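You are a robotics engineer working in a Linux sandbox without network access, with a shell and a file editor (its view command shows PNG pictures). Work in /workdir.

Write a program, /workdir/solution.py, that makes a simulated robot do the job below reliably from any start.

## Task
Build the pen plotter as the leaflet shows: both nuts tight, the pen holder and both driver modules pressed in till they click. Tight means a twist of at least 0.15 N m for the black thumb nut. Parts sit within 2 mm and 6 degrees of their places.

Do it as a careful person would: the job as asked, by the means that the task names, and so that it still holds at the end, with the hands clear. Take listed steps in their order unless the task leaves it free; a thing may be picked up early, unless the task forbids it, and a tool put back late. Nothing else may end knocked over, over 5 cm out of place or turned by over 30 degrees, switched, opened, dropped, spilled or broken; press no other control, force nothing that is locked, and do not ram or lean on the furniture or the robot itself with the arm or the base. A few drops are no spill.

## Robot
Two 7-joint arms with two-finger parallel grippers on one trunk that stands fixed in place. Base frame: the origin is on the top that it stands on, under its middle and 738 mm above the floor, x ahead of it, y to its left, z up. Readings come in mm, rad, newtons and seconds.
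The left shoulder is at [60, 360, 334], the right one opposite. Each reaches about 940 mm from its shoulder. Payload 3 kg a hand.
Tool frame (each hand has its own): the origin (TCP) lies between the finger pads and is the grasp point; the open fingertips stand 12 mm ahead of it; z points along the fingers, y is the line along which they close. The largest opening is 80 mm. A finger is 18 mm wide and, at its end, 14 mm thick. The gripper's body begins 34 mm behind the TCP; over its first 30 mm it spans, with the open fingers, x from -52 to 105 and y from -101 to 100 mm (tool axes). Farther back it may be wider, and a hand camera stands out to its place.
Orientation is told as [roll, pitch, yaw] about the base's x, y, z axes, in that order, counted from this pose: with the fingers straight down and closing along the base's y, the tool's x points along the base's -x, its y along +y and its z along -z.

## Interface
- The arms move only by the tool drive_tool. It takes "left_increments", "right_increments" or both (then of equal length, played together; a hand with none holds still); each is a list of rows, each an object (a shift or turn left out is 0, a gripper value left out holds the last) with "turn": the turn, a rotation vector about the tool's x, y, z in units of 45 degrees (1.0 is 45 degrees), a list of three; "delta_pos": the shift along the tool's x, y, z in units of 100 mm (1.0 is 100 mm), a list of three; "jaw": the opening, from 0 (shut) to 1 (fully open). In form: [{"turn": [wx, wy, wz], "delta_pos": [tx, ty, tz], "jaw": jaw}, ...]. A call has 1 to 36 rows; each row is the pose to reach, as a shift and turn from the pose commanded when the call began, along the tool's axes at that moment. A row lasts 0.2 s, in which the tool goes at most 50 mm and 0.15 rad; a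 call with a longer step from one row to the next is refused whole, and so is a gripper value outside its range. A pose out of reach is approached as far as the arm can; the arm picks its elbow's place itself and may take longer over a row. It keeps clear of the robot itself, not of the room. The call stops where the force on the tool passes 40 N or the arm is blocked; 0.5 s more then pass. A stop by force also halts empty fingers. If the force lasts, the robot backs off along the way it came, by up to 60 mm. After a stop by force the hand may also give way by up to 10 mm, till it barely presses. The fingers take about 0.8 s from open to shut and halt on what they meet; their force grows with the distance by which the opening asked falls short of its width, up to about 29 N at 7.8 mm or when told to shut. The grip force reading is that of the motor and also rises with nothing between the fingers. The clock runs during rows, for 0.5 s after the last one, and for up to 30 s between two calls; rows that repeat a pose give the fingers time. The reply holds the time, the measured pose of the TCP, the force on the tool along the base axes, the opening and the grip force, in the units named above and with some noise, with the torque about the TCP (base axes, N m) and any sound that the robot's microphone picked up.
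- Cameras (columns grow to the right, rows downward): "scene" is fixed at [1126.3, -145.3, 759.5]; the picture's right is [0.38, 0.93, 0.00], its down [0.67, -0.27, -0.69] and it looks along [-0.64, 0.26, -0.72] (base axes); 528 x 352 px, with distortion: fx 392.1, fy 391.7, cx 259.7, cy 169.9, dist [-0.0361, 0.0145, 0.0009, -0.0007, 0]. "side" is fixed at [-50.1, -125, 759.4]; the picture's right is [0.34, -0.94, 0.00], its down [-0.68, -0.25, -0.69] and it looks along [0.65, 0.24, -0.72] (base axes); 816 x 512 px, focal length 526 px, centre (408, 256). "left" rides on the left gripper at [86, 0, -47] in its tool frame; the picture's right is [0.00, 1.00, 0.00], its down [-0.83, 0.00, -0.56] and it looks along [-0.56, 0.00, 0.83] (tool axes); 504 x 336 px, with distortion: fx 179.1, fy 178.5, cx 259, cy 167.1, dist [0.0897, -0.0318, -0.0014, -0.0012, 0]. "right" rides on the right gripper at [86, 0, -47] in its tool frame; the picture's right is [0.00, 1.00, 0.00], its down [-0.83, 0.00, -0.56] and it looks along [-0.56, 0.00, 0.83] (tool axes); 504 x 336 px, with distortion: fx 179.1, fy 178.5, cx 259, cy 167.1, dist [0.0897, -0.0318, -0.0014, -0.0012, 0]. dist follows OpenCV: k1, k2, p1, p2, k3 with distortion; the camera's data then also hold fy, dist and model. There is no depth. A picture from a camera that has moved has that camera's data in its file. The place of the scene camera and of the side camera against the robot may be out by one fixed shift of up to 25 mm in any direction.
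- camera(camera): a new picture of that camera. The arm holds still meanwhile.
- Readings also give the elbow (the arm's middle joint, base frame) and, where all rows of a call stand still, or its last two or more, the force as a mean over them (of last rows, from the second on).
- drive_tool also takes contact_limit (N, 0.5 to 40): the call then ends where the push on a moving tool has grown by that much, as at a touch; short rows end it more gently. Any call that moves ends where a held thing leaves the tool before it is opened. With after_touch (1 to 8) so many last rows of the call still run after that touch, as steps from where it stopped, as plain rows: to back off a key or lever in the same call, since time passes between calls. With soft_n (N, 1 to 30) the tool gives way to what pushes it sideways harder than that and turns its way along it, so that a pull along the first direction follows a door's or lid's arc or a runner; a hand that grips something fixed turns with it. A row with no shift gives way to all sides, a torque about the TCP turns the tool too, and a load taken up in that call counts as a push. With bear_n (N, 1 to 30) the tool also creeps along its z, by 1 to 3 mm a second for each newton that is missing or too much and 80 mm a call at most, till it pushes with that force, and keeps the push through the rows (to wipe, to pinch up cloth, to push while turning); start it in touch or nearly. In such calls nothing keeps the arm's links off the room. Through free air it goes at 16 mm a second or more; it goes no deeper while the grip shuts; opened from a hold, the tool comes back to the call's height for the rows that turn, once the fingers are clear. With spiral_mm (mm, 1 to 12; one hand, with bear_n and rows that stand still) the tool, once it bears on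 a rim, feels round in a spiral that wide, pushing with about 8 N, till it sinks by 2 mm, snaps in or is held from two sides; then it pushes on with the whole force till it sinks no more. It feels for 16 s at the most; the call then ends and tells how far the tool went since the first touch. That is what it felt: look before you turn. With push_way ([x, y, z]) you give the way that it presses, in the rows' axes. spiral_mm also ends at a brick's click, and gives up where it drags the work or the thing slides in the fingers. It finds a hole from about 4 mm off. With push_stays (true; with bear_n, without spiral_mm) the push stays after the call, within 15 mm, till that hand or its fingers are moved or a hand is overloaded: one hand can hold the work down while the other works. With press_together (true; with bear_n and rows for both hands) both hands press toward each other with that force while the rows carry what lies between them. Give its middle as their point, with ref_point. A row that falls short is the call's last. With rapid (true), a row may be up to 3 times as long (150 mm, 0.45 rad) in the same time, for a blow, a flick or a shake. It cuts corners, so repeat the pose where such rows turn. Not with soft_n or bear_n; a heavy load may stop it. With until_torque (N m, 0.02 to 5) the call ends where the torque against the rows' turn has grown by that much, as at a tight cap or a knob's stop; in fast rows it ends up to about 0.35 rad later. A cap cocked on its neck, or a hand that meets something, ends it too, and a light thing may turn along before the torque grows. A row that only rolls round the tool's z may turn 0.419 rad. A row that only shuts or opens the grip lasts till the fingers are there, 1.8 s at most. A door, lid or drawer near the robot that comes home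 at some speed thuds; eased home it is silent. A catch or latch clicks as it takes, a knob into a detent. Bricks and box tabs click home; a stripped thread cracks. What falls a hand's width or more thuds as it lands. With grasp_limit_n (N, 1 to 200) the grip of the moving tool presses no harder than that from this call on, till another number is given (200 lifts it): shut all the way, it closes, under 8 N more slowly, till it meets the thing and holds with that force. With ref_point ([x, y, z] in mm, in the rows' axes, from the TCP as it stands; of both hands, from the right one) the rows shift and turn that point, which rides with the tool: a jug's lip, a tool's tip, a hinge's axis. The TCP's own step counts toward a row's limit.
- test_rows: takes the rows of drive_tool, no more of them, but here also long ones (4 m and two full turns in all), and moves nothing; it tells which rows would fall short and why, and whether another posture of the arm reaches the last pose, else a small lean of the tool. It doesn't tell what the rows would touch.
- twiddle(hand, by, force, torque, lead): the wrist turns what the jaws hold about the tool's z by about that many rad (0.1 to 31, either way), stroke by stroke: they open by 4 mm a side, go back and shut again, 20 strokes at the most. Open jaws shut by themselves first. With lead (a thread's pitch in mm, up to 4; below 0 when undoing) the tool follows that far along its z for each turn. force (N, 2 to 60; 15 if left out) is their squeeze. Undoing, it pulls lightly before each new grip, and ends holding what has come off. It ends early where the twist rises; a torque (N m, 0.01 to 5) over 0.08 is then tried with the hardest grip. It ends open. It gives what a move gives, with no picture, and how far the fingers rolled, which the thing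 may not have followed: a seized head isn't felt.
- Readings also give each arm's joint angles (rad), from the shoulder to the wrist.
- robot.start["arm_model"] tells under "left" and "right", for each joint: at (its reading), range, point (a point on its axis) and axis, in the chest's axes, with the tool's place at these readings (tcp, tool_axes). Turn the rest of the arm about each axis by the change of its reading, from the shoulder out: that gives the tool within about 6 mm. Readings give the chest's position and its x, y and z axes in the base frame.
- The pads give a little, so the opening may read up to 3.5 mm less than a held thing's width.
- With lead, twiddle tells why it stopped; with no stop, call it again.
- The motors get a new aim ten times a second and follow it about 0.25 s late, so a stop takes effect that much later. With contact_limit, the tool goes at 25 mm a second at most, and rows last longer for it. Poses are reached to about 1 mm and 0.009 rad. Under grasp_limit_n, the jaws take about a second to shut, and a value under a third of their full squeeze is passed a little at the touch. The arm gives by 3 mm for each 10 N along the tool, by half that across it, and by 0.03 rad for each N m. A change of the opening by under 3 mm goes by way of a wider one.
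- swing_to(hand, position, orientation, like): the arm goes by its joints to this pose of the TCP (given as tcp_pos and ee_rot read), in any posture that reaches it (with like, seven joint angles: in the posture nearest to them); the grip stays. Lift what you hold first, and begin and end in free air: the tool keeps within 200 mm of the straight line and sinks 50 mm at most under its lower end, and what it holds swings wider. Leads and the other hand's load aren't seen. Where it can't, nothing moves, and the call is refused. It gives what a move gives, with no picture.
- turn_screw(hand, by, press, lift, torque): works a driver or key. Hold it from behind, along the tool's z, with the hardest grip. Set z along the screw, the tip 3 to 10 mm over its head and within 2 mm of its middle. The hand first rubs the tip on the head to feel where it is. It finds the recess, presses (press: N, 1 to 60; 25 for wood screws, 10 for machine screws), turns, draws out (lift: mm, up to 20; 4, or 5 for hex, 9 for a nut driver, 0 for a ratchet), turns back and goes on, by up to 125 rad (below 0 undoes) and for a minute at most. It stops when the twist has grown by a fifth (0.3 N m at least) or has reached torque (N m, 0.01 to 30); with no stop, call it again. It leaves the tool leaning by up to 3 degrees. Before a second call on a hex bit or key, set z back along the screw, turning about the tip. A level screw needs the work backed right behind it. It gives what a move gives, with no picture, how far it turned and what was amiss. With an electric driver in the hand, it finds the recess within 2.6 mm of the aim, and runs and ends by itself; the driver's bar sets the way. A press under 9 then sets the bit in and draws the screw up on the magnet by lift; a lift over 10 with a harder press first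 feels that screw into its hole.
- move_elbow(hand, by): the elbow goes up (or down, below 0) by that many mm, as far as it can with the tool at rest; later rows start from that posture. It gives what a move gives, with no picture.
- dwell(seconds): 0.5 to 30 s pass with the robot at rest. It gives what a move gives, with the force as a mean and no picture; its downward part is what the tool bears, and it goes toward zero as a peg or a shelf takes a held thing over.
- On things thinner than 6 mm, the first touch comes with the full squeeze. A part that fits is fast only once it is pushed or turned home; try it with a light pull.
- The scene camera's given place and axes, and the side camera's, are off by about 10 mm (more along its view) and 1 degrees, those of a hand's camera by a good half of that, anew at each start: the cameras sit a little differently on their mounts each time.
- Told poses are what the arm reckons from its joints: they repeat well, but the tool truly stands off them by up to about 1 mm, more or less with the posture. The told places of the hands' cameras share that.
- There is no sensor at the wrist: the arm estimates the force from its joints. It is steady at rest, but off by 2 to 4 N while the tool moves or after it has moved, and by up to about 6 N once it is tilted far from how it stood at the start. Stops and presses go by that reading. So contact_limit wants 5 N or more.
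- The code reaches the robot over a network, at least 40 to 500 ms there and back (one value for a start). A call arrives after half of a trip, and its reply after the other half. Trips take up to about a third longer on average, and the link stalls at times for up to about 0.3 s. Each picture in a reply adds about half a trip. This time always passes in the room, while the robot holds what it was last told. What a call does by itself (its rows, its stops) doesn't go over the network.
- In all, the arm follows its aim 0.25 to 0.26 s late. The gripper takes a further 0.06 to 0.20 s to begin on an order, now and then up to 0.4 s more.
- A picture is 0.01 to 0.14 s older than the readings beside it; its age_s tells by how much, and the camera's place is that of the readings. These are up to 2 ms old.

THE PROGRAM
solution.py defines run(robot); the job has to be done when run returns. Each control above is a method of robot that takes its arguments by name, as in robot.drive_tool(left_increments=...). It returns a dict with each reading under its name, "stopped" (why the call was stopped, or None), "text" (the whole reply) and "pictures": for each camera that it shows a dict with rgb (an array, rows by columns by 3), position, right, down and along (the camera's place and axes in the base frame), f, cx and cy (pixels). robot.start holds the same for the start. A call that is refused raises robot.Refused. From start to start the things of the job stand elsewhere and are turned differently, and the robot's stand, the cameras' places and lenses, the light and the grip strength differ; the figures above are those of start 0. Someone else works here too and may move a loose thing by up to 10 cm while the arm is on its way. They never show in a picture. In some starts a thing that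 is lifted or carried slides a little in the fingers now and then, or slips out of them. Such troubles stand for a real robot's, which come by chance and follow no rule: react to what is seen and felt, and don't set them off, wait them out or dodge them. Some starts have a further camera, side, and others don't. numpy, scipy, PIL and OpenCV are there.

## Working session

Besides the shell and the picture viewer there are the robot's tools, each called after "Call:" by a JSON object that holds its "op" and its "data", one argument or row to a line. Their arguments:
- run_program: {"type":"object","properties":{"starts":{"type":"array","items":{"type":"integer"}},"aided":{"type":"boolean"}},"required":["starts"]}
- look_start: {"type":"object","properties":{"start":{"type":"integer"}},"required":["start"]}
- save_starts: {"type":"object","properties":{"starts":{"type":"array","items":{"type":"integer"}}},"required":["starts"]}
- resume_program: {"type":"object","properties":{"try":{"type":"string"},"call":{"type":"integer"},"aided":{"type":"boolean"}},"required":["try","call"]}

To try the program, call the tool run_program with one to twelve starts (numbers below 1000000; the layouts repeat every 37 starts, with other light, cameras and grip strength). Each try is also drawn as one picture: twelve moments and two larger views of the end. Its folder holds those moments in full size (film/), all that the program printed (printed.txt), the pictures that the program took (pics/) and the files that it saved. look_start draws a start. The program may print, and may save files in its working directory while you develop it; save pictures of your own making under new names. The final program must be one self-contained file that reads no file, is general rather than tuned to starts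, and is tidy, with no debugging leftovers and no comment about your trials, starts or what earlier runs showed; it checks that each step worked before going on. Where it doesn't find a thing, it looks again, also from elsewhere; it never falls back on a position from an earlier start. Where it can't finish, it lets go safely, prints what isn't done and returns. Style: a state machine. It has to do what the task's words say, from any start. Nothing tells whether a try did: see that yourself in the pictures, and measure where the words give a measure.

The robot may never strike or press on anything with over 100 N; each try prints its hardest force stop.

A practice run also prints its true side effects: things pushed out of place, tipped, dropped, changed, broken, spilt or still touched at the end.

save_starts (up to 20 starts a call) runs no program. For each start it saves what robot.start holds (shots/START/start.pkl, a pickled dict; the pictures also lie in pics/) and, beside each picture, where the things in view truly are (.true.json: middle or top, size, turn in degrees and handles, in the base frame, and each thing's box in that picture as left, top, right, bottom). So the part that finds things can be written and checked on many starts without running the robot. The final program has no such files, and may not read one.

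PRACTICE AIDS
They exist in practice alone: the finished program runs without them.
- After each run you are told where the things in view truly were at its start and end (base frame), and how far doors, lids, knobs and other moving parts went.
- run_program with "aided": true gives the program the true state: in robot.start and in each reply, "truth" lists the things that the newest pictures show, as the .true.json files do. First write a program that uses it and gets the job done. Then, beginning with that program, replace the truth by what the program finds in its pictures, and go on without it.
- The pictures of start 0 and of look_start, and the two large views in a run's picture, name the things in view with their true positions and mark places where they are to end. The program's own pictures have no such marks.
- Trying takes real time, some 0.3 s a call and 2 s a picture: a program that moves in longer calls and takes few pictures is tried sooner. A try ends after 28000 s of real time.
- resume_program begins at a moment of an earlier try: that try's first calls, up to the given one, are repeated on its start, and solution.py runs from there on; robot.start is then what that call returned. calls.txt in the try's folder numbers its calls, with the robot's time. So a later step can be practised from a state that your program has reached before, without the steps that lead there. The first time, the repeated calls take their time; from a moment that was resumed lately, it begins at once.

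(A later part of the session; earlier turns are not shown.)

```bash
cd /workdir; cat src/k_job.py
```

```text
# ----------------------------------------------------------------------------
# The job, as a state machine: each state is a method that gives the next one
# ----------------------------------------------------------------------------

PARKED = {'left': hand_pose(560, 360, 450), 'right': hand_pose(450, -480, 330)}
SURVEY = [(650, 110, 270, 0, 0), (720, 170, 260, -90, 10), (520, 200, 260, -90, 10), (330, 190, 260, -90, 10),
          (420, 110, 260, -170, 10), (330, 100, 260, -5, 10), (520, 90, 280, 85, 15)]
CALIBRATION = [(380, 0, 240, 0, 10), (480, -40, 240, 90, 15), (560, 20, 220, 170, 10)]
FAR, NEAR = 220, 85
LOW_FLOOR, HIGH_FLOOR = 40, 115
SEATED = 2.0
NUT_TRAVEL = 6.3
NUT_TORQUES = (0.3, 0.25, 0.21, 0.18)
MOST_TRIES, MOST_SEARCHES, MOST_KNOCKS, MOST_TROUBLES = 30, 4, 4, 80


class Job:
    def __init__(self, robot):
        self.robot = robot
        self.left, self.right = Arm(robot, 'left'), Arm(robot, 'right')
        self.left.neighbour = self.right.skeleton(PARKED['right'])
        self.right.neighbour = self.left.skeleton(PARKED['left'])
        self.bench = Bench(robot)
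        self.arm = self.left
        self.due = self.plan = self.origin = self.hold = self.hold_seen = None
        self.tries, self.twists, self.setbacks = Counter(), Counter(), []
        self.troubles = self.knocks = self.fumbles = 0
        self.inspected = self.ending = False
        self.state = self.survey

    def run(self):
        while self.state and self.troubles < MOST_TROUBLES:
            log('==', self.state.__name__, self.plan and self.plan.step.name)
            checkpoint(self, self.state)
            try:
                self.state = self.state()
            except (Trouble, self.robot.Refused) as trouble:
                print(f'{self.state.__name__}: {trouble}')
                log('TROUBLE', trouble)
                self.troubles += 1
                self.knocks += isinstance(trouble, Knock)
                self.fumbles += isinstance(trouble, Knock)
                self.state = self.recover
        undone = [step.name for step in STEPS if not self.bench.mounted(step.name)]
        print(f'not done: {", ".join(undone)}' if undone else 'the plotter is built')

    # Moving and looking

    def travel(self, goal, floor, step=40, opening=None):
        arm = self.arm
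        arm.lift_elbow()
        load = apply(self.hold, arm.load.kind.cloud) if arm.load else None
        poses = arm.lines([arm.aim] + way(arm, goal, self.bench.cloud(arm.load), floor, load), step)
        poses = thinned(poses, step)
        while poses:
            count = arm.steady(poses)
            arm.move(*poses[:count], step=step + 5, opening=opening)
            poses = poses[count:]
            if poses:
                arm.lift_elbow()
        log('  elbow %.0f' % arm.elbow_side(arm.kinematics(arm.joints)[1])[0], arm.joints)

    def use(self, arm):
        """Parks the other arm, and measures this one's camera if that is yet to be done."""
        if arm is not self.arm:
            self.travel(PARKED[self.arm.side], 280)
            self.arm = arm
        if not arm.calibrated:
            views = self.look_from([camera_at(*place) for place in CALIBRATION], 170)
            quality = self.bench.adjust(views, self.bench.known(), (12, 9, 7, 5, 3, 2, 1.5), 0.3, arm.mount)
            log('calibrated', quality, to_twist(arm.mount.T))
            if quality < SURE:
                raise Trouble(f'the {arm.side} camera does not show what was expected')
            arm.calibrated = True

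    def look_from(self, tools, floor=HIGH_FLOOR):
        views = []
        for tool in tools:
            self.travel(tool, floor, opening=FULL_OPEN)
            views.append(self.bench.view(self.arm))
        return views

    def look_round(self, point, distance):
        """Views of a point from several sides; none if neither hand gets there."""
        for arm in (self.left, self.right):
            if len(lookouts(arm, self.bench, point, distance)) > 1:
                self.use(arm)
                return self.look_from(lookouts(arm, self.bench, point, distance))
        return []

    def look_over(self):
        return self.look_from([camera_at(*place) for place in SURVEY], 170)

    # Finding

    def survey(self):
        left, self.bench = self.left, Bench(self.robot)
        self.right.move(PARKED['right'], step=45)
        left.move(raised(left.aim, 380 - left.aim[2, 3]), hand_pose(600, 150, 380), step=45)
        quality = self.bench.take_stock(self.look_over(), left)
        log('stock', quality, to_twist(left.mount.T), [t.kind.name for t in self.bench.things if t.lost])
        if quality < SURE:
            raise Trouble('the pictures of the bench do not agree')
        left.calibrated = True
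        return self.choose

    def wanted(self, needed=None):
        """The lost thing to search for next: each one once, and again the base and parts of the `needed` kind."""
        lost = [thing for thing in self.bench.things if thing.lost and
                thing.searches < (MOST_SEARCHES if thing.kind in (BASE, needed) else 1)]
        return min(lost, key=lambda thing: (thing.searches, thing.kind is not BASE), default=None)

    def search(self):
        """Looks for a lost thing round the place where it was and all over the bench, in turns the one first."""
        thing, ruled_out = self.wanted(self.due and self.due.kind), []
        thing.searches += 1
        print(f'searching for the {thing.kind.name}')
        for nearby in (thing.searches % 2, not thing.searches % 2):
            if thing.lost and nearby and thing.T is not None:
                place = np.r_[thing.middle[:2], 20]
                self.spot(thing, self.look_round(place, FAR + 20 * (thing.searches - 1)), around(place, 200), ruled_out)
            elif thing.lost and not nearby:
                self.use(self.left)
                self.spot(thing, self.look_over(), BENCH, ruled_out)
        thing.upset = True
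        return self.choose

    def spot(self, thing, views, area, ruled_out):
        """Finds a thing in views from afar; one that may lie any way up is then looked at from near by."""
        bench = self.bench
        if not views:
            return
        if thing is bench.base and len(bench.plotter()) > 1:
            bench.find_plotter(views, area, SURE)
        bench.review(views)
        bench.notice(views, [other for other in bench.known(*bench.plotter()) if other.kind is not LEAFLET])
        bench.find(views, [other for other in bench.things if other.lost and not (other.upset and other.kind.pinches)
                           and (other is not bench.base or len(bench.plotter()) == 1)], area)
        was = thing.T
        for _ in range(2 if thing.lost and thing.kind.pinches else 0):
            thing.T, _ = bench.hunt(views, thing, area, ruled_out)
            ruled_out.append(thing.middle)
            try:
                self.examine(thing)
            finally:
                thing.T = was if thing.lost else thing.T
            if not thing.lost:
                return

    def examine(self, part):
        """Looks from near by at the place where a lost part seems to lie, and takes it as found if it does."""
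        bench, views = self.bench, self.look_round(part.middle, NEAR)
        if not views:
            return
        if norm(part.middle - bench.base.middle) < 200:
            bench.review(views)
        T, quality = bench.hunt(views, part, around(part.middle, 30 + part.kind.size / 3), guesses=[part.T])
        log('  hunted', part.kind.name, '%.2f' % quality, apply(T, part.kind.middle), 'lean %.0f yaw %.0f' % (lean_of(T), yaw_of(T)))
        keep_picture(views[-1], [s for s in bench.sights(views[-1:], part, [T]) if not s.match(1.5)])
        if quality > SURE + 0.1 * (part.searches < MOST_SEARCHES):
            bench.put(part, T)

    # Planning

    def choose(self):
        bench, self.plan, self.origin = self.bench, None, None
        self.due = step = next((step for step in STEPS if not bench.mounted(step.name)), None)
        if self.ending:
            return self.finish
        if self.wanted():
            return self.search
        if step is None:
            return self.finish if self.inspected else self.inspect
        self.tries[step.name] += 1
        if bench.base.lost or self.tries[step.name] > MOST_TRIES:
            return self.give_up
        parts = [part for part in bench.known(*bench.plotter()) if part.kind is step.kind]
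        for part in parts:
            if bench.is_seated(step, part.T) and (part.fastened or not step.fastening):
                part.step = step
                return self.choose
        riders = [rider for rider in bench.plotter()[1:] if rider.step.parent == step.name]
        if parts and riders:
            bench.lose(riders[0])
            return self.choose
        self.plan = plan = next_move(bench, self.left, self.right, step, self.setbacks)
        if plan is None:
            return self.rethink
        log('plan %.0f' % plan.cost, plan.arm.side, plan.part.kind.name, plan.step.name, 'w %.0f' % plan.grip.width, plan.grip.tool[:3, 3], 'turns %.0f %.0f' % (plan.source_turn, plan.target_turn), 'from', attitude(self.grasp_pose()), 'to', attitude(bench.seat(plan.step) @ pose(yaw=plan.target_turn) @ plan.grip.tool), 'lean %.0f -> %.0f' % (lean_of(plan.part.T), lean_of(bench.seat(plan.step))))
        return self.approach

    def rethink(self):
        """With no move in sight: searches on, allows the grips that failed, or doubts where a fallen part was found."""
        if self.wanted(self.due.kind):
            return self.search
        if self.setbacks:
            self.setbacks = []
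            return self.choose
        for part in self.bench.known(*self.bench.plotter()):
            if part.kind is self.due.kind and part.upset and part.searches < MOST_SEARCHES:
                part.lost = True
                return self.search
        return self.give_up

    # Picking up

    def grasp_pose(self):
        return self.plan.part.T @ pose(yaw=self.plan.source_turn) @ self.plan.grip.tool

    def approach(self):
        """Comes down toward the part, and measures it again from two heights."""
        self.use(self.plan.arm)
        arm, bench, part, grip = self.arm, self.bench, self.plan.part, self.plan.grip
        tool = self.grasp_pose()
        away = grip.away(tool)
        self.travel(shifted(tool, away * np.clip(124 - tool[2, 3], 50, HOVER)), HIGH_FLOOR, 35, FULL_OPEN)
        points = apply(part.T, part.kind.cloud) - tool[:3, 3]
        close = 22 + max(5, (points @ away)[norm(np.cross(points, away), axis=1) < 65].max())
        roomy = hand_clearance(shifted(tool, away * close), hand_shape(FULL_OPEN), bench.cloud(part)) > 8
        if not roomy:
            arm.set_opening(grip.opening)
        for opening in (FULL_OPEN if roomy else grip.opening, grip.opening):
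            bench.check(bench.view(arm), part)
            if part.lost or self.wanted():
                return self.choose
            arm.move(shifted(self.grasp_pose(), away * close), step=20, opening=opening)
        return self.drag if self.plan.step.name == 'drag' else self.grasp

    def drag(self):
        """Bears lightly on a part that the fingers can't get round, and draws it toward a place where they can."""
        arm, plan, start = self.arm, self.plan, self.grasp_pose()
        self.origin = plan.part.T
        self.setbacks.append(plan)
        if not arm.feel(raised(start, 4), 4) and arm.feel(raised(start, -8), 1.5):
            pressed = raised(arm.tool, -2)
            slide = (plan.step.seat - plan.part.T)[:3, 3]
            arm.drive([pressed] + arm.line(pressed, shifted(pressed, slide), 4), contact_limit=15)
            arm.move(raised(arm.tool, 4))
        self.bench.lose(plan.part, self.origin, plan.step.seat)
        plan.part.T = plan.step.seat
        return self.back_off

    def grasp(self):
        arm, bench, plan = self.arm, self.bench, self.plan
        part, goal = plan.part, self.grasp_pose()
        self.origin, self.hold = part.T, None
        if arm.feel(goal, 4) and apart(arm.tool, goal)[0] > 2:
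            raise Trouble('the fingers met something on their way')
        arm.set_opening(0)
        if not plan.grip.fits(arm.gap):
            raise Trouble(f'the fingers closed to {arm.gap:.0f} mm')
        centred = shifted(goal, goal[:3, 1] * ((arm.tool - goal)[:3, 3] @ goal[:3, 1]))
        self.hold = inv(arm.tool) @ centred @ inv(plan.grip.tool)
        arm.load, arm.load_gap, part.fastened, self.fumbles = part, arm.gap, False, 0
        self.see_hold(bench.view(arm))
        if plan.step.parent and bench.has_entered(plan.step, part.T):
            turns = part.kind.turns(bench.seat(plan.step))
            plan.target_turn = min(turns, key=lambda turn: apart(self.seated_tool(turn), arm.tool)[1])
            return self.insert
        return self.lift

    def see_hold(self, view):
        """Notes how the part looks in the fingers, to tell a slide by later."""
        seen = Unknown(np.eye(4), spread((1.5, 0.5, 2), (0.5, 4, 1)))
        sights = self.bench.sights([view], self.plan.part, view.hand + [seen, self.hold])
        fit(sights, [seen])
        log('  gripped %.2f' % agreement(sights), to_twist(seen.T) * [1, 1, 1, 57, 57, 57])
        keep_picture(view, sights)
        self.hold_seen = seen.T @ self.hold

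    def lift(self):
        """Frees the part, straight up unless something overhangs it."""
        arm, part = self.arm, self.plan.part
        points = apply(arm.tool, np.vstack([hand_shape(arm.gap).cloud(8), apply(self.hold, part.kind.cloud)]))
        overhung = not self.plan.grip.plumb and Relief(self.bench.cloud(part), 0).rise(points) > 30
        way_out = -arm.tool[:3, 2] * 70 if overhung else Z * (8 + RACK_DEPTH.get(part.kind, 4))
        if arm.feel(shifted(arm.aim, way_out), 5, 10):
            arm.load = self.hold = None
            raise Trouble(f'the {part.kind.name} does not come free')
        return self.carry

    # Putting in place

    def seated_tool(self, turn=None):
        turn = self.plan.target_turn if turn is None else turn
        return self.bench.seat(self.plan.step) @ pose(yaw=turn) @ inv(self.hold)

    def height_left(self):
        return (self.arm.tool @ self.hold)[2, 3] - self.bench.seat(self.plan.step)[2, 3]

    def carry(self):
        floor = HIGH_FLOOR if self.bench.base.lost else LOW_FLOOR
        self.travel(raised(self.seated_tool(), self.plan.step.stroke + MARGIN), floor, 25)
        return self.align

    def follow_slide(self, view):
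        """Fits the held part to a view; what has changed since it was gripped is a slide in the fingers."""
        part, plumb = self.plan.part, self.plan.grip.plumb
        tools = self.arm.tool, self.origin @ inv(self.hold)
        now, at_first = (np.degrees(np.arctan2(*-tool[2, ::2])) for tool in tools)
        pads = pose(z=8, pitch=now)

        def tried(start, shift, tilt, doubt, reaches=(4, 2.5, 1.5)):
            slide = Unknown(start, spread((min(shift, 0.3) if plumb else shift, 0, shift), (0, tilt, 0)))
            sights = self.bench.sights([view], part, view.hand + [pads, slide, inv(pads) @ self.hold_seen])
            for sight in sights:
                sight.least_slant = 0.2 if part.kind in (PEN, SPACER) else 0
            return fit(sights, [slide], reaches) - 0.005 * norm(slide.T[:3, 3]) - doubt, slide.T

        ways = [pose(pitch=turn)[:3, 2] for turn in np.linspace(0, wrap(at_first - now), 1 if plumb else 4)]
        fits = [tried(pose(*depth * way), 2, 0, 0.05) for way in ways for depth in range(0, 16, 3)]
        if part.kind is not NUT:
            fits.append(tried(max(fits, key=lambda f: f[0])[1], 2, 4, 0.22))
        fits.append(tried(np.eye(4), 0, 0, 0, (1.5,)))
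        quality, slide = max(fits, key=lambda f: f[0])
        log('  load %.2f %.2f' % (quality, fits[-1][0]), to_twist(slide) * [1, 1, 1, 57, 57, 57], 'middle', apply(self.arm.tool @ pads @ slide @ inv(pads) @ self.hold, part.kind.middle))
        if quality > GONE + 0.05 and sum(apart(slide, np.eye(4))) > 1:
            log('  SLID')
            self.hold, self.hold_seen = (pads @ slide @ inv(pads) @ hold for hold in (self.hold, self.hold_seen))

    def view_past_load(self):
        view = self.bench.view(self.arm)
        self.follow_slide(view)
        view.blockers.append((self.plan.part.kind.shape, view.hand + [self.hold_seen]))
        return view

    def align(self):
        """Measures part and plotter from just above the seat, and brings the part down to its mouth."""
        arm, bench, step = self.arm, self.bench, self.plan.step
        for above in (4, 2) if step.parent else (4,):
            view = self.view_past_load()
            if step.parent and bench.measure_plotter([view]) < SURE:
                bench.lose(bench.base)
                return self.set_down
            if step.parent and not self.parent_stays(view):
                bench.lose(bench.mounted(step.parent))
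                return self.set_down
            arm.feel(raised(self.seated_tool(), step.stroke + above), 4, 8)
        return self.insert

    def parent_stays(self, view):
        """Whether the part that is to bear the held one shows no sign of being out of its place."""
        parent = self.bench.mounted(self.plan.step.parent)
        quality, shown, _ = self.bench.try_at([view], parent, parent.T, (2, 1.5), 0.5, 0.5)
        log('  parent %.2f %.2f' % (quality, shown))
        return quality > ASTRAY or shown < 0.2 or self.bench.is_captive(parent)

    def insert(self):
        arm, step = self.arm, self.plan.step
        arm.heard, rim = '', step.stroke - 2.5
        arm.feel(raised(self.seated_tool(), max(-3, min(step.stroke - 9, self.height_left() - 3))), 1.2, 8)
        log('  left %.1f' % self.height_left(), (arm.tool - self.seated_tool())[:2, 3])
        if not step.parent:
            return self.release
        if step.kind is PEN and not self.parent_stays(self.view_past_load()):
            raise Trouble('the pen bears on its holder')
        if self.height_left() > rim:
            arm.push(10, 1.5)
            log('  pushed %.1f' % self.height_left(), (arm.tool - self.seated_tool())[:2, 3])
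        if self.height_left() > rim and step.fastening != 'screw':
            arm.push(10, 1, spiral_mm=3)
            log('  spiral %.1f' % self.height_left(), (arm.tool - self.seated_tool())[:2, 3])
        if step.fastening:
            return self.click if step.fastening == 'click' else self.screw
        for _ in range(3):
            if self.height_left() > SEATED:
                arm.feel(raised(arm.tool, -self.height_left() - 2), 3, 10)
                log('  on %.1f' % self.height_left(), (arm.tool - self.seated_tool())[:2, 3])
            if self.height_left() > SEATED:
                arm.push(10, 1.5)
        if self.height_left() > SEATED:
            raise Trouble(f'the {step.name} does not go in')
        return self.release

    def click(self):
        arm = self.arm
        arm.push(25, 2)
        log('  clicked %.1f' % self.height_left(), arm.heard)
        if 'snap' not in arm.heard:
            arm.push(30, 2)
        if 'snap' not in arm.heard and self.height_left() > 1:
            raise Trouble(f'the {self.plan.step.name} does not click in')
        self.plan.part.fastened = True
        return self.release

    def screw(self):
        """Runs the nut down by two turns, with the fingertips high enough to clear the gantry all the way round."""
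        arm, bench, part, step = self.arm, self.bench, self.plan.part, self.plan.step
        just_set_on = arm.load and self.height_left() > NUT_TRAVEL - 1.5
        arm.load, self.hold, part.T = None, inv(self.plan.grip.tool), raised(bench.seat(step), NUT_TRAVEL / 2)
        self.tries[step.name] += 1
        if self.tries[step.name] > MOST_TRIES:
            raise Trouble(f'the {step.name} does not get tight')
        if not just_set_on:
            self.open_fingers()
            self.centre_on_nut(NUT_TRAVEL)
        stopped = arm.read(self.robot.twiddle(hand=arm.side, by=13, lead=1.0, torque=0.25))['stopped']
        arm.drive([raised(arm.aim, np.clip(NUT_TRAVEL - self.height_left(), 0, 5))])
        arm.unwind()
        view = bench.view(arm)
        bench.measure_plotter([view])
        quality, _, T = bench.try_at([view], part, part.T, (6, 4, 2, 1.5), 0.5, 0, 4)
        log('  twiddle %.1f' % self.height_left(), (arm.tool - self.seated_tool())[:2, 3], '%.2f' % quality, np.array(bench.off_seat(step, T)))
        still_high = quality > SURE and bench.off_seat(step, T)[1] > 1.2
        return self.screw if still_high and not stopped else self.tighten

    def tighten(self):
        """Twists the nut with the hardest grip until it resists; if the fingers slip first, less will do next time."""
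        arm, plan = self.arm, self.plan
        torque = NUT_TORQUES[min(self.twists[plan.step.name], len(NUT_TORQUES) - 1)]
        self.twists[plan.step.name] += 1
        self.centre_on_nut(NUT_TRAVEL - 2)
        arm.set_opening(0)
        if not plan.grip.fits(arm.gap):
            raise Trouble(f'the {plan.step.name} is not on its stud')
        twisted = arm.drive(arm.line(arm.aim, arm.aim @ pose(yaw=36), 6), until_torque=torque)
        plan.part.fastened = 'torque' in (twisted['stopped'] or '')
        return self.release if plan.part.fastened else self.screw

    def centre_on_nut(self, height):
        self.arm.move(hand_pose(*raised(self.seated_tool(), height)[:3, 3], heading_of(self.arm.aim)), step=5)

    def open_fingers(self):
        self.arm.load = None
        self.arm.set_opening(max(self.arm.gap, self.plan.grip.opening))

    def withdraw(self):
        """Opens the fingers and backs away."""
        arm, grip = self.arm, self.plan.grip
        self.open_fingers()
        arm.move(shifted(arm.aim, grip.away(arm.aim) * (30 if grip.plumb else 70)), step=10)

    def release(self):
        bench, part, step = self.bench, self.plan.part, self.plan.step
        as_planned = step.name != 'landing' and abs(self.height_left()) < 4
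        part.T = bench.seat(step) if step.parent or as_planned else self.arm.tool @ self.hold
        if step.parent:
            part.step, self.inspected = step, False
        elif not as_planned:
            bench.lose(part, part.kind.toppled(bench.seat(step)))
            self.setbacks.append(self.plan)
        self.withdraw()
        if step.parent:
            view = bench.view(self.arm)
            bench.measure_plotter([view])
            bench.confirm([view], part)
        print(f'the {step.name} is in place' if part.step else f'the {part.kind.name} is set down')
        return self.choose

    # Recovering

    def recover(self):
        """After a trouble: tries again with what the hand holds, or else frees the hand and plans anew."""
        arm, plan = self.arm, self.plan
        self.tries[self.due.name if self.due else 'look'] += 1
        self.ending |= self.tries['look'] > MOST_TRIES or self.knocks > MOST_KNOCKS
        if not self.left.calibrated:
            return self.survey if self.tries['look'] < MOST_SEARCHES else None
        if arm.holds():
            self.fumbles += 1
            return (self.carry, self.set_down, self.set_down, self.let_go)[min(self.fumbles, 4) - 1]
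        if plan and not arm.load:
            self.setbacks.append(plan)
        if plan and self.origin is not None and not plan.part.step:
            seats = [raised(self.bench.seat(plan.step), height) for height in (0, 4)] if plan.step.parent else []
            self.bench.lose(plan.part, self.origin, *seats)
            if arm.load:
                plan.part.T = shifted(arm.tool @ self.hold, -Z * (arm.tool @ self.hold)[2, 3])
        return self.back_off

    def back_off(self):
        try:
            if self.plan and self.origin is not None:
                self.withdraw()
        finally:
            self.arm.load = self.plan = self.origin = None
        return self.choose

    def set_down(self):
        """Takes the held part to the mat, to begin with it afresh."""
        arm, plan = self.arm, self.plan
        if plan.step.parent:
            self.setbacks.append(plan)
        grip = Grip(inv(self.hold), plan.grip.width)
        self.plan = Mover(self.bench, plan.part, []).landing(arm, grip, arm.aim) or plan
        return self.let_go if self.plan is plan else self.carry

    def let_go(self):
        """Lowers the held part onto whatever is under it, and leaves it there."""
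        arm, part = self.arm, self.plan.part
        if self.fumbles < 5:
            arm.feel(raised(arm.aim, -apply(arm.aim @ self.hold, part.kind.corners)[:, 2].min()), 5, 8)
        part.T = arm.tool @ self.hold
        self.bench.lose(part, part.T)
        return self.back_off

    # Ending

    def inspect(self):
        """Looks at the whole plotter once more; what is amiss is then searched for and done again."""
        bench = self.bench
        views = self.look_round(apply(bench.base.T, 50 * Z), 150)
        if views and bench.review(views) < SURE:
            bench.lose(bench.base)
        else:
            for part in bench.plotter()[1:]:
                if part.step and not part.fastened:
                    bench.confirm(views, part)
        self.inspected = True
        return self.choose

    def give_up(self):
        print(f'cannot get on with the {self.due.name}')
        self.ending = True
        return self.finish

    def finish(self):
        self.ending = True
        self.use(self.left)
        self.travel(hand_pose(*HUB, 300), 200)
        return None


def run(robot):
    Job(robot).run()
```

```bash
cd /workdir; cat src/e_arm.py src/h_grips.py src/i_ways.py
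```

```text
# ----------------------------------------------------------------------------
# The arms
# ----------------------------------------------------------------------------

DOWN = frame(np.diag([-1.0, 1.0, -1.0]))
CAMERA = frame(np.column_stack([(0, 1, 0), (-0.82646, 0, -0.56299), (-0.56299, 0, 0.82646)]), (86, 0, -47))
WRIST = (0, 0, -207)
FULL_OPEN = 80.0
MOST_ROWS = 36
LIMIT_MARGIN = 0.08
ELBOW_OUT = 1.17
LEAST_BEND = 0.15
TOUCH = 6.0


class Trouble(Exception):
    """A step didn't go as planned; the state machine decides what to do about it."""


class Knock(Trouble):
    """The hand ran into something."""


def hand_pose(x, y, z, yaw=0, pitch=0):
    """A tool pose, counted from fingers down; a positive pitch lifts the hand's camera."""
    return pose(x, y, z, yaw, pitch) @ DOWN


def camera_at(x, y, z, yaw, pitch):
    """The tool pose that puts the hand's camera at a place."""
    tool = hand_pose(x, y, z, yaw, pitch)
    return shifted(tool, -tool[:3, :3] @ CAMERA[:3, 3])


def heading_of(tool):
    return np.degrees(np.arctan2(-tool[0, 1], tool[1, 1]))


class Arm:
    def __init__(self, robot, side):
        self.robot, self.side = robot, side
        model = robot.start['arm_model'][side]
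        chest = frame(np.array(robot.start['chest axes']).T, robot.start['chest position'])
        self.model_joints = np.array(model['at'])
        self.limits = np.array(model['range'])
        self.model_points = apply(chest, model['point'])
        self.model_axes = np.array([chest[:3, :3] @ axis / norm(axis) for axis in np.array(model['axis'])])
        self.model_tool = chest @ frame(Rotation.from_matrix(np.array(model['tool_axes']).T).as_matrix(), model['tcp'])
        self.shoulder = self.model_points[0]
        self.sense = np.sign(self.model_axes[0, 2])
        self.mount = Unknown(np.eye(4), spread((6, 6, 9), 0.7))
        self.calibrated = False
        self.load = self.load_gap = self.neighbour = None
        self.heard = ''
        self.read(robot.start)

    def read(self, reply, aim=None):
        """Takes in a reply; rows count from the pose last commanded, which `self.aim` keeps track of."""
        def reading(name):
            return np.array(reply[f'{self.side}_{name}'], float)
        self.tool = frame(Rotation.from_euler('xyz', reading('ee_rot')).as_matrix(), reading('tcp_pos')) @ DOWN
        self.joints, self.gap = reading('joint angles'), float(reading('finger_gap'))
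        self.aim = self.tool if aim is None or apart(aim, self.tool)[0] > 2 else between(aim, self.tool, 0.3)
        self.heard += str(reply.get('heard') or '')
        if self.load and not self.holds():
            raise Trouble(f'the {self.load.kind.name} has left the fingers')
        return reply

    def holds(self):
        return self.load is not None and abs(self.gap - self.load_gap) < 2.5

    def kinematics(self, joints):
        """The tool's pose, and a point and the direction of each joint's axis."""
        turns = Rotation.from_rotvec(self.model_axes * (joints - self.model_joints)[:, None]).as_matrix()
        T, points, axes = np.eye(4), [], []
        for turn, point, axis in zip(turns, self.model_points, self.model_axes):
            points.append(apply(T, point))
            axes.append(T[:3, :3] @ axis)
            T = T @ frame(turn, point - turn @ point)
        return T @ self.model_tool, np.array(points), np.array(axes)

    def linearised(self, joints, tool):
        """What is missing to a pose, its derivative by the joints, and the joints' points and axes."""
        reached, points, axes = self.kinematics(joints)
        turn = Rotation.from_matrix(tool[:3, :3] @ reached[:3, :3].T).as_rotvec()
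        J = np.vstack([np.cross(axes, reached[:3, 3] - points).T, 200 * axes.T])
        return np.r_[tool[:3, 3] - reached[:3, 3], 200 * turn], J, points, axes

    def elbow_side(self, points):
        """How far the elbow stands out of the upright plane through shoulder and wrist, and that plane's normal."""
        normal = np.cross(Z, points[5] - self.shoulder)
        normal *= np.sign(self.shoulder[1]) / norm(normal)
        return (points[3] - self.shoulder) @ normal, normal

    def bearing(self, tool):
        wrist = apply(tool, WRIST) - self.shoulder
        return np.degrees(np.arctan2(wrist[1], wrist[0]))

    def heading(self, tool):
        """The hand's heading, in that turn of the wrist which lies within its range."""
        middle = self.bearing(tool) - self.sense * np.degrees(self.limits[6].mean())
        return middle + wrap(heading_of(tool) - middle)

    def posture(self, tool, seed=None):
        """Joint angles that reach a pose with the elbow as upright as may be, or None."""
        if norm(apply(tool, WRIST) - self.shoulder) > 810:
            return None
        low, high = self.limits[:, 0] + LIMIT_MARGIN, self.limits[:, 1] - LIMIT_MARGIN
        low[5] = LEAST_BEND
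        if seed is None:
            bearing = self.bearing(tool)
            seed = np.radians([self.sense * bearing, 23, 0, 115, 0, 43, self.sense * (bearing - self.heading(tool))])
        joints = np.clip(seed, low, high)
        for _ in range(40):
            error, J, points, axes = self.linearised(joints, tool)
            side, normal = self.elbow_side(points)
            elbow = np.cross(axes, points[3] - points) @ normal * (np.arange(7) < 3)
            error, J = np.r_[error, -0.02 * side], np.vstack([J, 0.02 * elbow])
            pull = J.T @ error
            J = J * ~(((joints <= low) & (pull < 0)) | ((joints >= high) & (pull > 0)))
            step = np.linalg.solve(J.T @ J + (4 + norm(error[:6])) * np.eye(7), J.T @ error)
            step *= min(1, 0.4 / (np.abs(step).max() + 1e-9))
            joints = np.clip(joints + step, low, high)
            if np.abs(step).max() < 2e-3:
                break
        distance, angle = apart(self.kinematics(joints)[0], tool)
        tucked_in = abs(side) < 30 and points[3, 1] / self.shoulder[1] < ELBOW_OUT
        return joints if distance < 1.5 and angle < 0.7 and tucked_in and 0.52 < joints[3] < 2.88 else None

    def skeleton(self, tool):
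        """Points along the arm, from its foot to its hand, for a pose of the tool."""
        points = self.kinematics(self.posture(tool))[1]
        corners = [self.shoulder * (1, 1, 0), self.shoulder, points[3], points[5], apply(tool, WRIST), tool[:3, 3]]
        return np.vstack([np.linspace(a, b, 8) for a, b in zip(corners, corners[1:])])

    def lift_elbow(self):
        """Brings the elbow back to the upright posture that the plans count on, if it has drifted."""
        if abs(self.elbow_side(self.kinematics(self.joints)[1])[0]) > 40:
            self.read(self.robot.move_elbow(hand=self.side, by=200))

    def unwind(self):
        """Rolls the hand about its own axis until the wrist is in the middle of its range."""
        turn = self.sense * np.degrees(self.limits[6].mean() - self.joints[6])
        self.drive([self.aim @ pose(yaw=angle) for angle in np.linspace(0, turn, 2 + int(abs(turn) / 8))[1:]])

    def steady(self, poses):
        """Through how many of the poses the arm can go, by least turns of its joints, before its elbow strays."""
        joints = self.joints
        for count, tool in enumerate(poses):
            for _ in range(3):
                error, J, points, _ = self.linearised(joints, tool)
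                joints = joints + J.T @ np.linalg.solve(J @ J.T + np.eye(6), error)
            side = self.elbow_side(points)[0]
            if count >= 3 and (abs(side) > 85 or side > 40 and points[3, 1] / self.shoulder[1] > ELBOW_OUT):
                return count
        return len(poses)

    def line(self, start, goal, step):
        """Poses `step` mm apart from `start` to `goal`, turning the way round that the wrist allows."""
        headings = self.heading(start), self.heading(goal)
        tilts = [pose(yaw=-heading) @ frame(T[:3, :3]) for heading, T in zip(headings, (start, goal))]
        angle = abs(headings[1] - headings[0]) + apart(*tilts)[1]
        count = max(1, int(np.ceil(apart(start, goal)[0] / step)), int(np.ceil(angle / min(7, step / 3))))
        return [pose(*(start[:3, 3] + share * (goal - start)[:3, 3]), np.interp(share, (0, 1), headings))
                @ between(*tilts, share) for share in np.arange(1, count + 1) / count]

    def increments(self, poses, opening=None):
        jaw = {} if opening is None else {'jaw': float(np.clip(opening / FULL_OPEN, 0, 1))}
        return {f'{self.side}_increments': [
            {'delta_pos': (twist[:3] / 100).tolist(), 'turn': (twist[3:] / (np.pi / 4)).tolist(), **jaw}
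            for twist in (to_twist(inv(self.aim) @ T) for T in poses)]}

    def drive(self, poses, opening=None, **options):
        """Plays the poses as rows, in as many calls as it takes, and gives the reply of the last call."""
        while True:
            count = next((k for k, T in enumerate(poses[:MOST_ROWS]) if k and apart(self.aim, T)[1] > 160), MOST_ROWS)
            batch, poses = poses[:count], poses[count:]
            reply = self.robot.drive_tool(**self.increments(batch, opening), **options)
            self.read(reply, None if reply['stopped'] else batch[-1])
            if not poses or reply['stopped'] or apart(self.tool, batch[-1])[0] > 8:
                return reply

    def lines(self, corners, step):
        return [T for start, goal in zip(corners, corners[1:]) for T in self.line(start, goal, step)]

    def move(self, *goals, step=30, opening=None):
        """Goes through the goals by straight lines, or raises Trouble."""
        poses = self.lines([self.aim, *goals], step)
        came = [self.aim] + poses
        reply = self.drive(poses + poses[-1:], opening)
        if not reply['stopped'] and 2 < apart(self.tool, goals[-1])[0] < 15:
            reply = self.drive(self.line(self.aim, goals[-1], step) + poses[-1:])
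        distance, angle = apart(self.tool, goals[-1])
        if reply['stopped'] or distance > 4 or angle > 2:
            reached = int(np.argmin([sum(apart(self.tool, T)) for T in came]))
            self.drive(self.lines([self.aim, *came[max(0, reached - 3):reached + 1][::-1]], 15))
            if reply['stopped']:
                raise Knock(f'the {self.side} hand was {reply["stopped"]}')
            raise Trouble(f'the {self.side} hand did not arrive')

    def feel(self, goal, step, limit=TOUCH):
        """Goes toward the goal until it touches something, and tells whether it did."""
        return bool(self.drive(self.line(self.aim, goal, step), contact_limit=limit)['stopped'])

    def push(self, force, seconds, **options):
        """Bears straight down with a force."""
        rows = self.increments([self.aim] * int(5 * seconds))
        self.read(self.robot.drive_tool(**rows, bear_n=force, push_way=(-self.aim[2, :3]).tolist(), **options))

    def set_opening(self, opening):
        self.drive([self.aim], opening)


# ----------------------------------------------------------------------------
# Grips: from above for a part that stands, and from any side for one that has fallen
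# ----------------------------------------------------------------------------

PLAY = 10
ARM_RADIUS = 60
PLUMB_PITCHES = (0, 7, -7, 13, -13, 19, -19, 26, -26, 34, 42)
FREE_PITCHES = (-35, -25, -15, 0, 15, 30, 45, 55)
CRAMPED_PITCHES = (-55, -45, -35, -25, -15, -7, 0, 7, 15, 25, 35, 45, 55, 65)
PAD = np.array(list(itertools.product(np.arange(-8, 8.1, 2), [0], np.arange(-4, 10.1, 2))))
FINGER = np.array(list(itertools.product(np.arange(-12, 12.1, 2), [0], np.arange(-34, 14.1, 2))))
TILTS = np.array([(pitch, roll) for roll in range(-40, 41, 10) for pitch in range(-90, 106, 5)])
ATTITUDES = np.array([pose(roll=roll) @ hand_pose(0, 0, 0, 0, pitch) for pitch, roll in TILTS])
LONGEST_FALL = 14


@dataclass
class Grip:
    """The tool's pose in a part's frame. A plumb grip is approached from straight above, others along the fingers."""
    tool: np.ndarray
    width: float
    cost: float = 0
    plumb: bool = False
    play: float = PLAY

    @property
    def opening(self):
        return min(FULL_OPEN, self.width + self.play)

    def fits(self, gap):
        """Whether fingers that close to this gap hold the part as meant."""
        return -4 < gap - self.width < 2.5

    def away(self, tool):
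        return Z if self.plumb else -tool[:3, 2]


@cache
def plumb_grips(kind):
    """The grips on a part that stands, the handiest first."""
    grips = []
    for pinch, pitch in itertools.product(kind.pinches, PLUMB_PITCHES):
        heading, angle = 90 * (pinch.across == 'x'), np.radians(pitch)
        headings = (heading, heading - 180) if kind.symmetry == 360 else (heading,)
        for (rank, shift), floor, heading in itertools.product(enumerate(pinch.shifts), pinch.floors, headings):
            height = floor + 12 * np.cos(angle) + 9.5 * abs(np.sin(angle))
            x, y = pinch.centre + shift * (Y if pinch.across == 'x' else X)[:2]
            tool = hand_pose(x, y, pinch.height, heading, pitch) @ pose(z=(pinch.height - height) / np.cos(angle))
            cost = pinch.cost + 1.5 * rank + 2.5 * (floor - pinch.floors[0]) + abs(pitch) * (0.4 if pitch > 0 else 0.6)
            grips.append(Grip(tool, pinch.width, cost, True))
    return sorted(grips, key=lambda grip: grip.cost)


def hand_depths(opening, downs):
    """How far the fingers, and the rest of hand and wrist, need room along directions in the tool frame."""
    boxes = hand_shape(opening).boxes
    depths = (boxes[:, :, None] * downs).max(1).sum(-1)
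    return depths[:4].max(0) + 1.3, np.maximum(depths[4:].max(0) + 4, downs @ WRIST + ARM_RADIUS + 15)


def closing_ways(kind, T, slope):
    """The directions, not far from level, along which fingers may close on a part in the pose T."""
    axes = T[:3, :3].T
    if kind.symmetry == ROUND:
        level = np.degrees(np.arctan2(T[2, 1], T[2, 0]))
        axes = [axes[2]] + [(T @ pose(yaw=level + turn))[:3, 1] for turn in (0, 30, 150)]
    return [sign * axis for axis in axes for sign in (1, -1) if abs(axis[2]) < slope]


class Flanks:
    """The two sides of a part that fingers meet when they close along the y of the frame F (in the part's)."""

    def __init__(self, kind, F):
        corners = apply(inv(F), kind.corners)[:, ::2]
        self.low, self.high = corners.min(0), corners.max(0)
        xs, zs = np.meshgrid(*map(np.arange, self.low - 1.5, self.high + 2), indexing='ij')
        cells = apply(F, np.c_[xs.ravel(), 0 * xs.ravel(), zs.ravel()])
        self.heights = np.array([1e5 * (1 - kind.shape.depths(eye, cells - eye).min(0)).reshape(xs.shape)
                                 for eye in apply(F, (1e5 * Y, -1e5 * Y))]).clip(-1e3)

    def at(self, points):
        cells = np.clip(points[..., ::2] - self.low + 2, 0, np.array(self.heights.shape[1:]) - 1).astype(int)
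        return self.heights[:, cells[..., 0], cells[..., 1]]


def free_grips(kind, T, cramped):
    """Grips that suit a part as it lies, the firmest first; many more of them where room is `cramped`."""
    slope, pitches, sections, play = (0.7, CRAMPED_PITCHES, 15, PLAY / 2) if cramped else (0.45, FREE_PITCHES, 5, PLAY)
    grips, palm = [], hand_shape(0)
    palm.boxes = palm.boxes[4:]
    foot = apply(T, kind.corners)[:, 2].min()
    for closing in closing_ways(kind, T, slope):
        down = unit(closing * closing[2] - Z)
        F = inv(T) @ frame(np.c_[np.cross(closing, down), closing, down], apply(T, kind.balance))
        flanks = Flanks(kind, F)
        xs = np.r_[0, np.linspace(flanks.low[0] - 4, flanks.high[0] + 4, 15)]
        places = np.array(list(itertools.product(xs, [0], np.arange(flanks.low[1] - 11, flanks.high[1] - 11, 1)[:40])))
        stretches = np.minimum(sections - 1, sections * (places[:, 0] - xs[1]) // (xs[-1] - xs[1]))
        for pitch in pitches:
            turn = pose(pitch=pitch)
            tops = flanks.at(places[:, None] + apply(turn, FINGER)).max(2)
            touching = (flanks.at(places[:, None] + apply(turn, PAD)) > tops[..., None] - 0.5).all(0)
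            widths, counts = tops.sum(0), np.maximum(touching.sum(1), 1)
            contacts = touching @ PAD / counts[:, None]
            costs = 90 / counts + 0.5 * norm(contacts - 3 * Z, axis=1) + 0.04 * abs(pitch)
            costs += 0.05 * norm(places + apply(turn, contacts), axis=1)
            tcps = places + np.outer((tops[0] - tops[1]) / 2, Y)
            heights = apply(T @ F, tcps)[:, 2]
            valid = (counts >= 5) & (2 < widths) & (widths < FULL_OPEN - 8)
            fingers, body = hand_depths(widths[valid].max(initial=0) + play, -(T @ F @ turn)[2:3, :3])
            valid &= (heights - fingers > foot) & (heights - body > MAT_TOP)
            for stretch in range(sections):
                lowest = -np.inf
                for k in sorted(np.flatnonzero(valid & (stretches == stretch)), key=lambda k: costs[k])[:12]:
                    tool = F @ pose(*tcps[k]) @ turn
                    if heights[k] > lowest and palm.distances(apply(inv(tool), kind.cloud)).min() > 4:
                        grips.append(Grip(tool, widths[k], costs[k], play=play))
                        lowest = heights[k] + 2.5 if lowest < 0 else np.inf
    return sorted(grips, key=lambda grip: grip.cost)


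def landings(kind, grip):
    """Poses over the origin in which to let go of a part, with their costs; the best leave it upright, gently."""
    gravity = -ATTITUDES[:, 2, :3]
    downs = gravity @ grip.tool[:3, :3].T
    rests = kind.settle(downs)
    balanced, settled = (((kind.corners - kind.balance) @ ways.T).max(0) for ways in (downs, rests))
    falls = np.maximum(*hand_depths(grip.opening, gravity)) - balanced - downs @ (kind.balance - grip.tool[:3, 3])
    falls = falls.clip(0)
    upright = rests @ kind.settle(-Z[None])[0]
    leans = np.degrees(np.arccos(np.clip(np.abs(upright) if kind is SPACER else upright, -1, 1)))
    leans = ndimage.maximum_filter1d(leans.reshape(len(set(TILTS[:, 1])), -1), 3).ravel() * (kind is not PEN)
    costs = 25 * (leans > 10) + 0.3 * leans + 0.8 * (balanced - settled) + 2.5 * falls + np.abs(TILTS) @ (0.04, 0.1)
    for k in np.argsort(costs):
        if falls[k] < LONGEST_FALL:
            T = frame((ATTITUDES[k] @ inv(grip.tool))[:3, :3], Z * (MAT_TOP + falls[k] + balanced[k]))
            yield costs[k], T @ pose(*-kind.balance)


# ----------------------------------------------------------------------------
# Ways: poses and paths that keep hand, arm and load clear of everything on the bench
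# ----------------------------------------------------------------------------

HUB = (480, 70)
MARGIN = 16
HOVER = 100
BERTH = 115


def hand_clearance(tool, hand, cloud):
    """How far the hand stands off the bench top and the points of the cloud."""
    points = apply(inv(tool), cloud[norm(cloud - apply(tool, (20, 0, -70)), axis=1) < 175])
    lowest = tool[2, 3] + (hand.boxes * tool[2, :3]).min(1).sum(1).min()
    return min(lowest - MAT_TOP, hand.distances(points).min() if len(points) else np.inf)


def arm_clearance(arm, joints, cloud):
    """How far the wrist and the forearm stand off the bench top, the points of the cloud and the other arm."""
    tool, points, _ = arm.kinematics(joints)
    corners = [apply(tool, (0, 0, -175)), apply(tool, (0, 0, -240)), points[5], points[3]]
    least = min(corner[2] for corner in corners)
    cloud = cloud[cloud[:, 2] > least - ARM_RADIUS - 30]
    for (a, b), (others, berth) in itertools.product(zip(corners, corners[1:]), ((cloud, 0), (arm.neighbour, BERTH))):
        share = np.clip((others - a) @ (b - a) / ((b - a) @ (b - a)), 0, 1)
        least = min(least, norm(others - a - np.outer(share, b - a), axis=1).min(initial=np.inf) - berth)
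    return least - ARM_RADIUS


def stance_cost(arm, tool, grip, cloud):
    """What speaks against bringing the open hand to this pose for a grip."""
    if norm(apply(tool, WRIST) - arm.shoulder) > 810:
        return np.inf
    hand, away = hand_shape(grip.opening), grip.away(tool)
    hand.boxes[0, 1, 1], hand.boxes[2, 0, 1] = -grip.width / 2, grip.width / 2
    if hand_clearance(tool, hand, cloud) < 0.7:
        return np.inf
    room = min(hand_clearance(shifted(tool, away * lift), hand, cloud) for lift in range(6, HOVER, 16))
    joints = arm.posture(tool) if room > 2.5 else None
    if joints is None or arm.posture(shifted(tool, away * HOVER), joints) is None:
        return np.inf
    arm_room = arm_clearance(arm, joints, cloud)
    if arm_room < 4:
        return np.inf
    to_limits = min(*(joints - arm.limits[:, 0]), *(arm.limits[:, 1] - joints), joints[5] - LEAST_BEND)
    cramped = 2.5 * max(0, 7 - room) + 1.5 * max(0, 15 - arm_room) + 20 * max(0, 0.3 - to_limits)
    return cramped + 0.02 * abs(heading_of(tool) + 20)


def reachable(arm, poses, cloud, joints=None):
    """Whether the arm can pass through the poses without a leap, clear of the cloud."""
    for k, T in enumerate(poses):
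        before, joints = joints, arm.posture(T, joints)
        if joints is None or arm_clearance(arm, joints, cloud) < 2 or k and np.abs(joints - before).max() > 0.8:
            return False
    return True


class Relief:
    """For each place on the bench, the height from which on nothing is within a margin."""
    CELL = 4

    def __init__(self, cloud, margin, floor=0):
        heights = np.zeros((400, 400))
        np.maximum.at(heights, self.cells(cloud), cloud[:, 2])
        self.heights = np.maximum(floor, ndimage.maximum_filter(heights, 2 * margin // self.CELL + 1) + margin)

    def cells(self, points):
        return tuple(np.moveaxis(np.clip(points[..., :2] / self.CELL + (50, 200), 0, 399).astype(int), -1, 0))

    def room(self, height):
        """For each place, its distance from the nearest one that is higher than `height`."""
        return ndimage.distance_transform_edt(self.heights <= height, self.CELL)

    def rise(self, points):
        """By how much the points must go up to be clear."""
        return (self.heights[self.cells(points)] - points[:, 2]).max()


def way(arm, goal, cloud, floor, load=None):
    """Corners of a way straight up, across and straight down to the goal. A load (points in the tool frame) goes
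    no higher than it must to pass above `floor` and clear of the cloud."""
    relief, start = Relief(cloud, MARGIN, floor), arm.aim
    body = hand_shape(FULL_OPEN).cloud(14) if load is None else np.vstack([hand_shape(arm.gap).cloud(14), load])
    hub = (HUB[0], HUB[1] * np.sign(arm.shoulder[1]), min(start[2, 3], goal[2, 3]))
    levelled = [hand_pose(*T[:3, 3], heading_of(T)) for T in (start, goal)]
    detours = ([], [outward(arm, start, goal)], levelled, [frame(T[:3, :3], hub) for T in (start, goal)],
               [levelled[0], *(frame(T[:3, :3], hub) for T in levelled), levelled[1]])
    slopes = -16 * (np.abs(np.arange(-30, 31)) - 3).clip(0)
    for extra, detour in itertools.product((0, 60, 140), detours):
        poses = [start] + arm.lines([start, *detour, goal], 8)
        rises = np.array([relief.rise(apply(T, body)) + extra for T in poses])
        rises[[0, -1]] = rises[[0, -1]].clip(0)
        heights = np.array([T[2, 3] for T in poses]) + (rises.clip(0) if load is None else rises)
        heights = ndimage.grey_dilation(heights, structure=slopes, mode='nearest')
        corners = [raised(T, height - T[2, 3]) for T, height in zip(poses, heights)]
        corners = corners[:-1:3] + corners[-1:] + [goal]
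        if reachable(arm, corners[min(2, len(corners) - 1):], cloud, arm.joints):
            return corners
    raise Trouble(f'the {arm.side} hand finds no clear way')


def thinned(poses, step):
    """As few of the poses as keep them within a step of each other, and within 3 mm of all that are left out."""
    kept, skipped = poses[:1], []
    for T in poses[1:]:
        chord = T[:3, 3] - kept[-1][:3, 3]
        astray = any(norm(np.cross((S - kept[-1])[:3, 3], chord)) > 3 * norm(chord) for S in skipped)
        if skipped and (astray or norm(chord) > step or apart(kept[-1], T)[1] > 7):
            kept, skipped = kept + skipped[-1:], []
        skipped.append(T)
    return kept + skipped[-1:]


def outward(arm, start, goal):
    """A pose between two others, at a comfortable distance from the shoulder."""
    poses = arm.line(start, goal, 30)
    middle = poses[len(poses) // 2]
    offset = (middle[:3, 3] - arm.shoulder) * (1, 1, 0)
    return shifted(middle, offset * (480 / norm(offset) - 1))


def lookouts(arm, bench, point, distance, count=3):
    """Tool poses from which the hand's camera sees a point from well different sides, in the order of their turn."""
    cloud, hand, options = bench.cloud(), hand_shape(FULL_OPEN), []
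    for heading, pitch, more in itertools.product(range(0, 360, 30), (0, 15, 30, -15), (0, 30, 60)):
        tool = hand_pose(*point, heading, pitch) @ pose(z=-distance - more)
        eye = (tool @ CAMERA)[:3, 3]
        hidden = any(thing.kind.shape.hides(apply(inv(thing.T), eye), apply(inv(thing.T), [point]), 0)[0]
                     for thing in bench.known())
        options.append((0.1 * more + 0.1 * abs(pitch) + 10 * hidden, unit(eye - point), tool))
    chosen = []
    while options and len(chosen) < count:
        options.sort(key=lambda option: option[0] - 20 * min([norm(option[1] - side) for side, _ in chosen] + [0.8]))
        _, side, tool = options.pop(0)
        if tool[0, 3] > 200 and hand_clearance(tool, hand, cloud) > 20 and reachable(arm, [tool], cloud):
            if arm.posture(tool)[3] < 2.65 and reachable(arm, [raised(tool, 50)], cloud):
                chosen.append((side, tool))
    tools = sorted((tool for _, tool in chosen), key=arm.heading)
    return tools[::-1] if tools and arm.heading(arm.aim) > np.mean([arm.heading(T) for T in tools]) else tools
```

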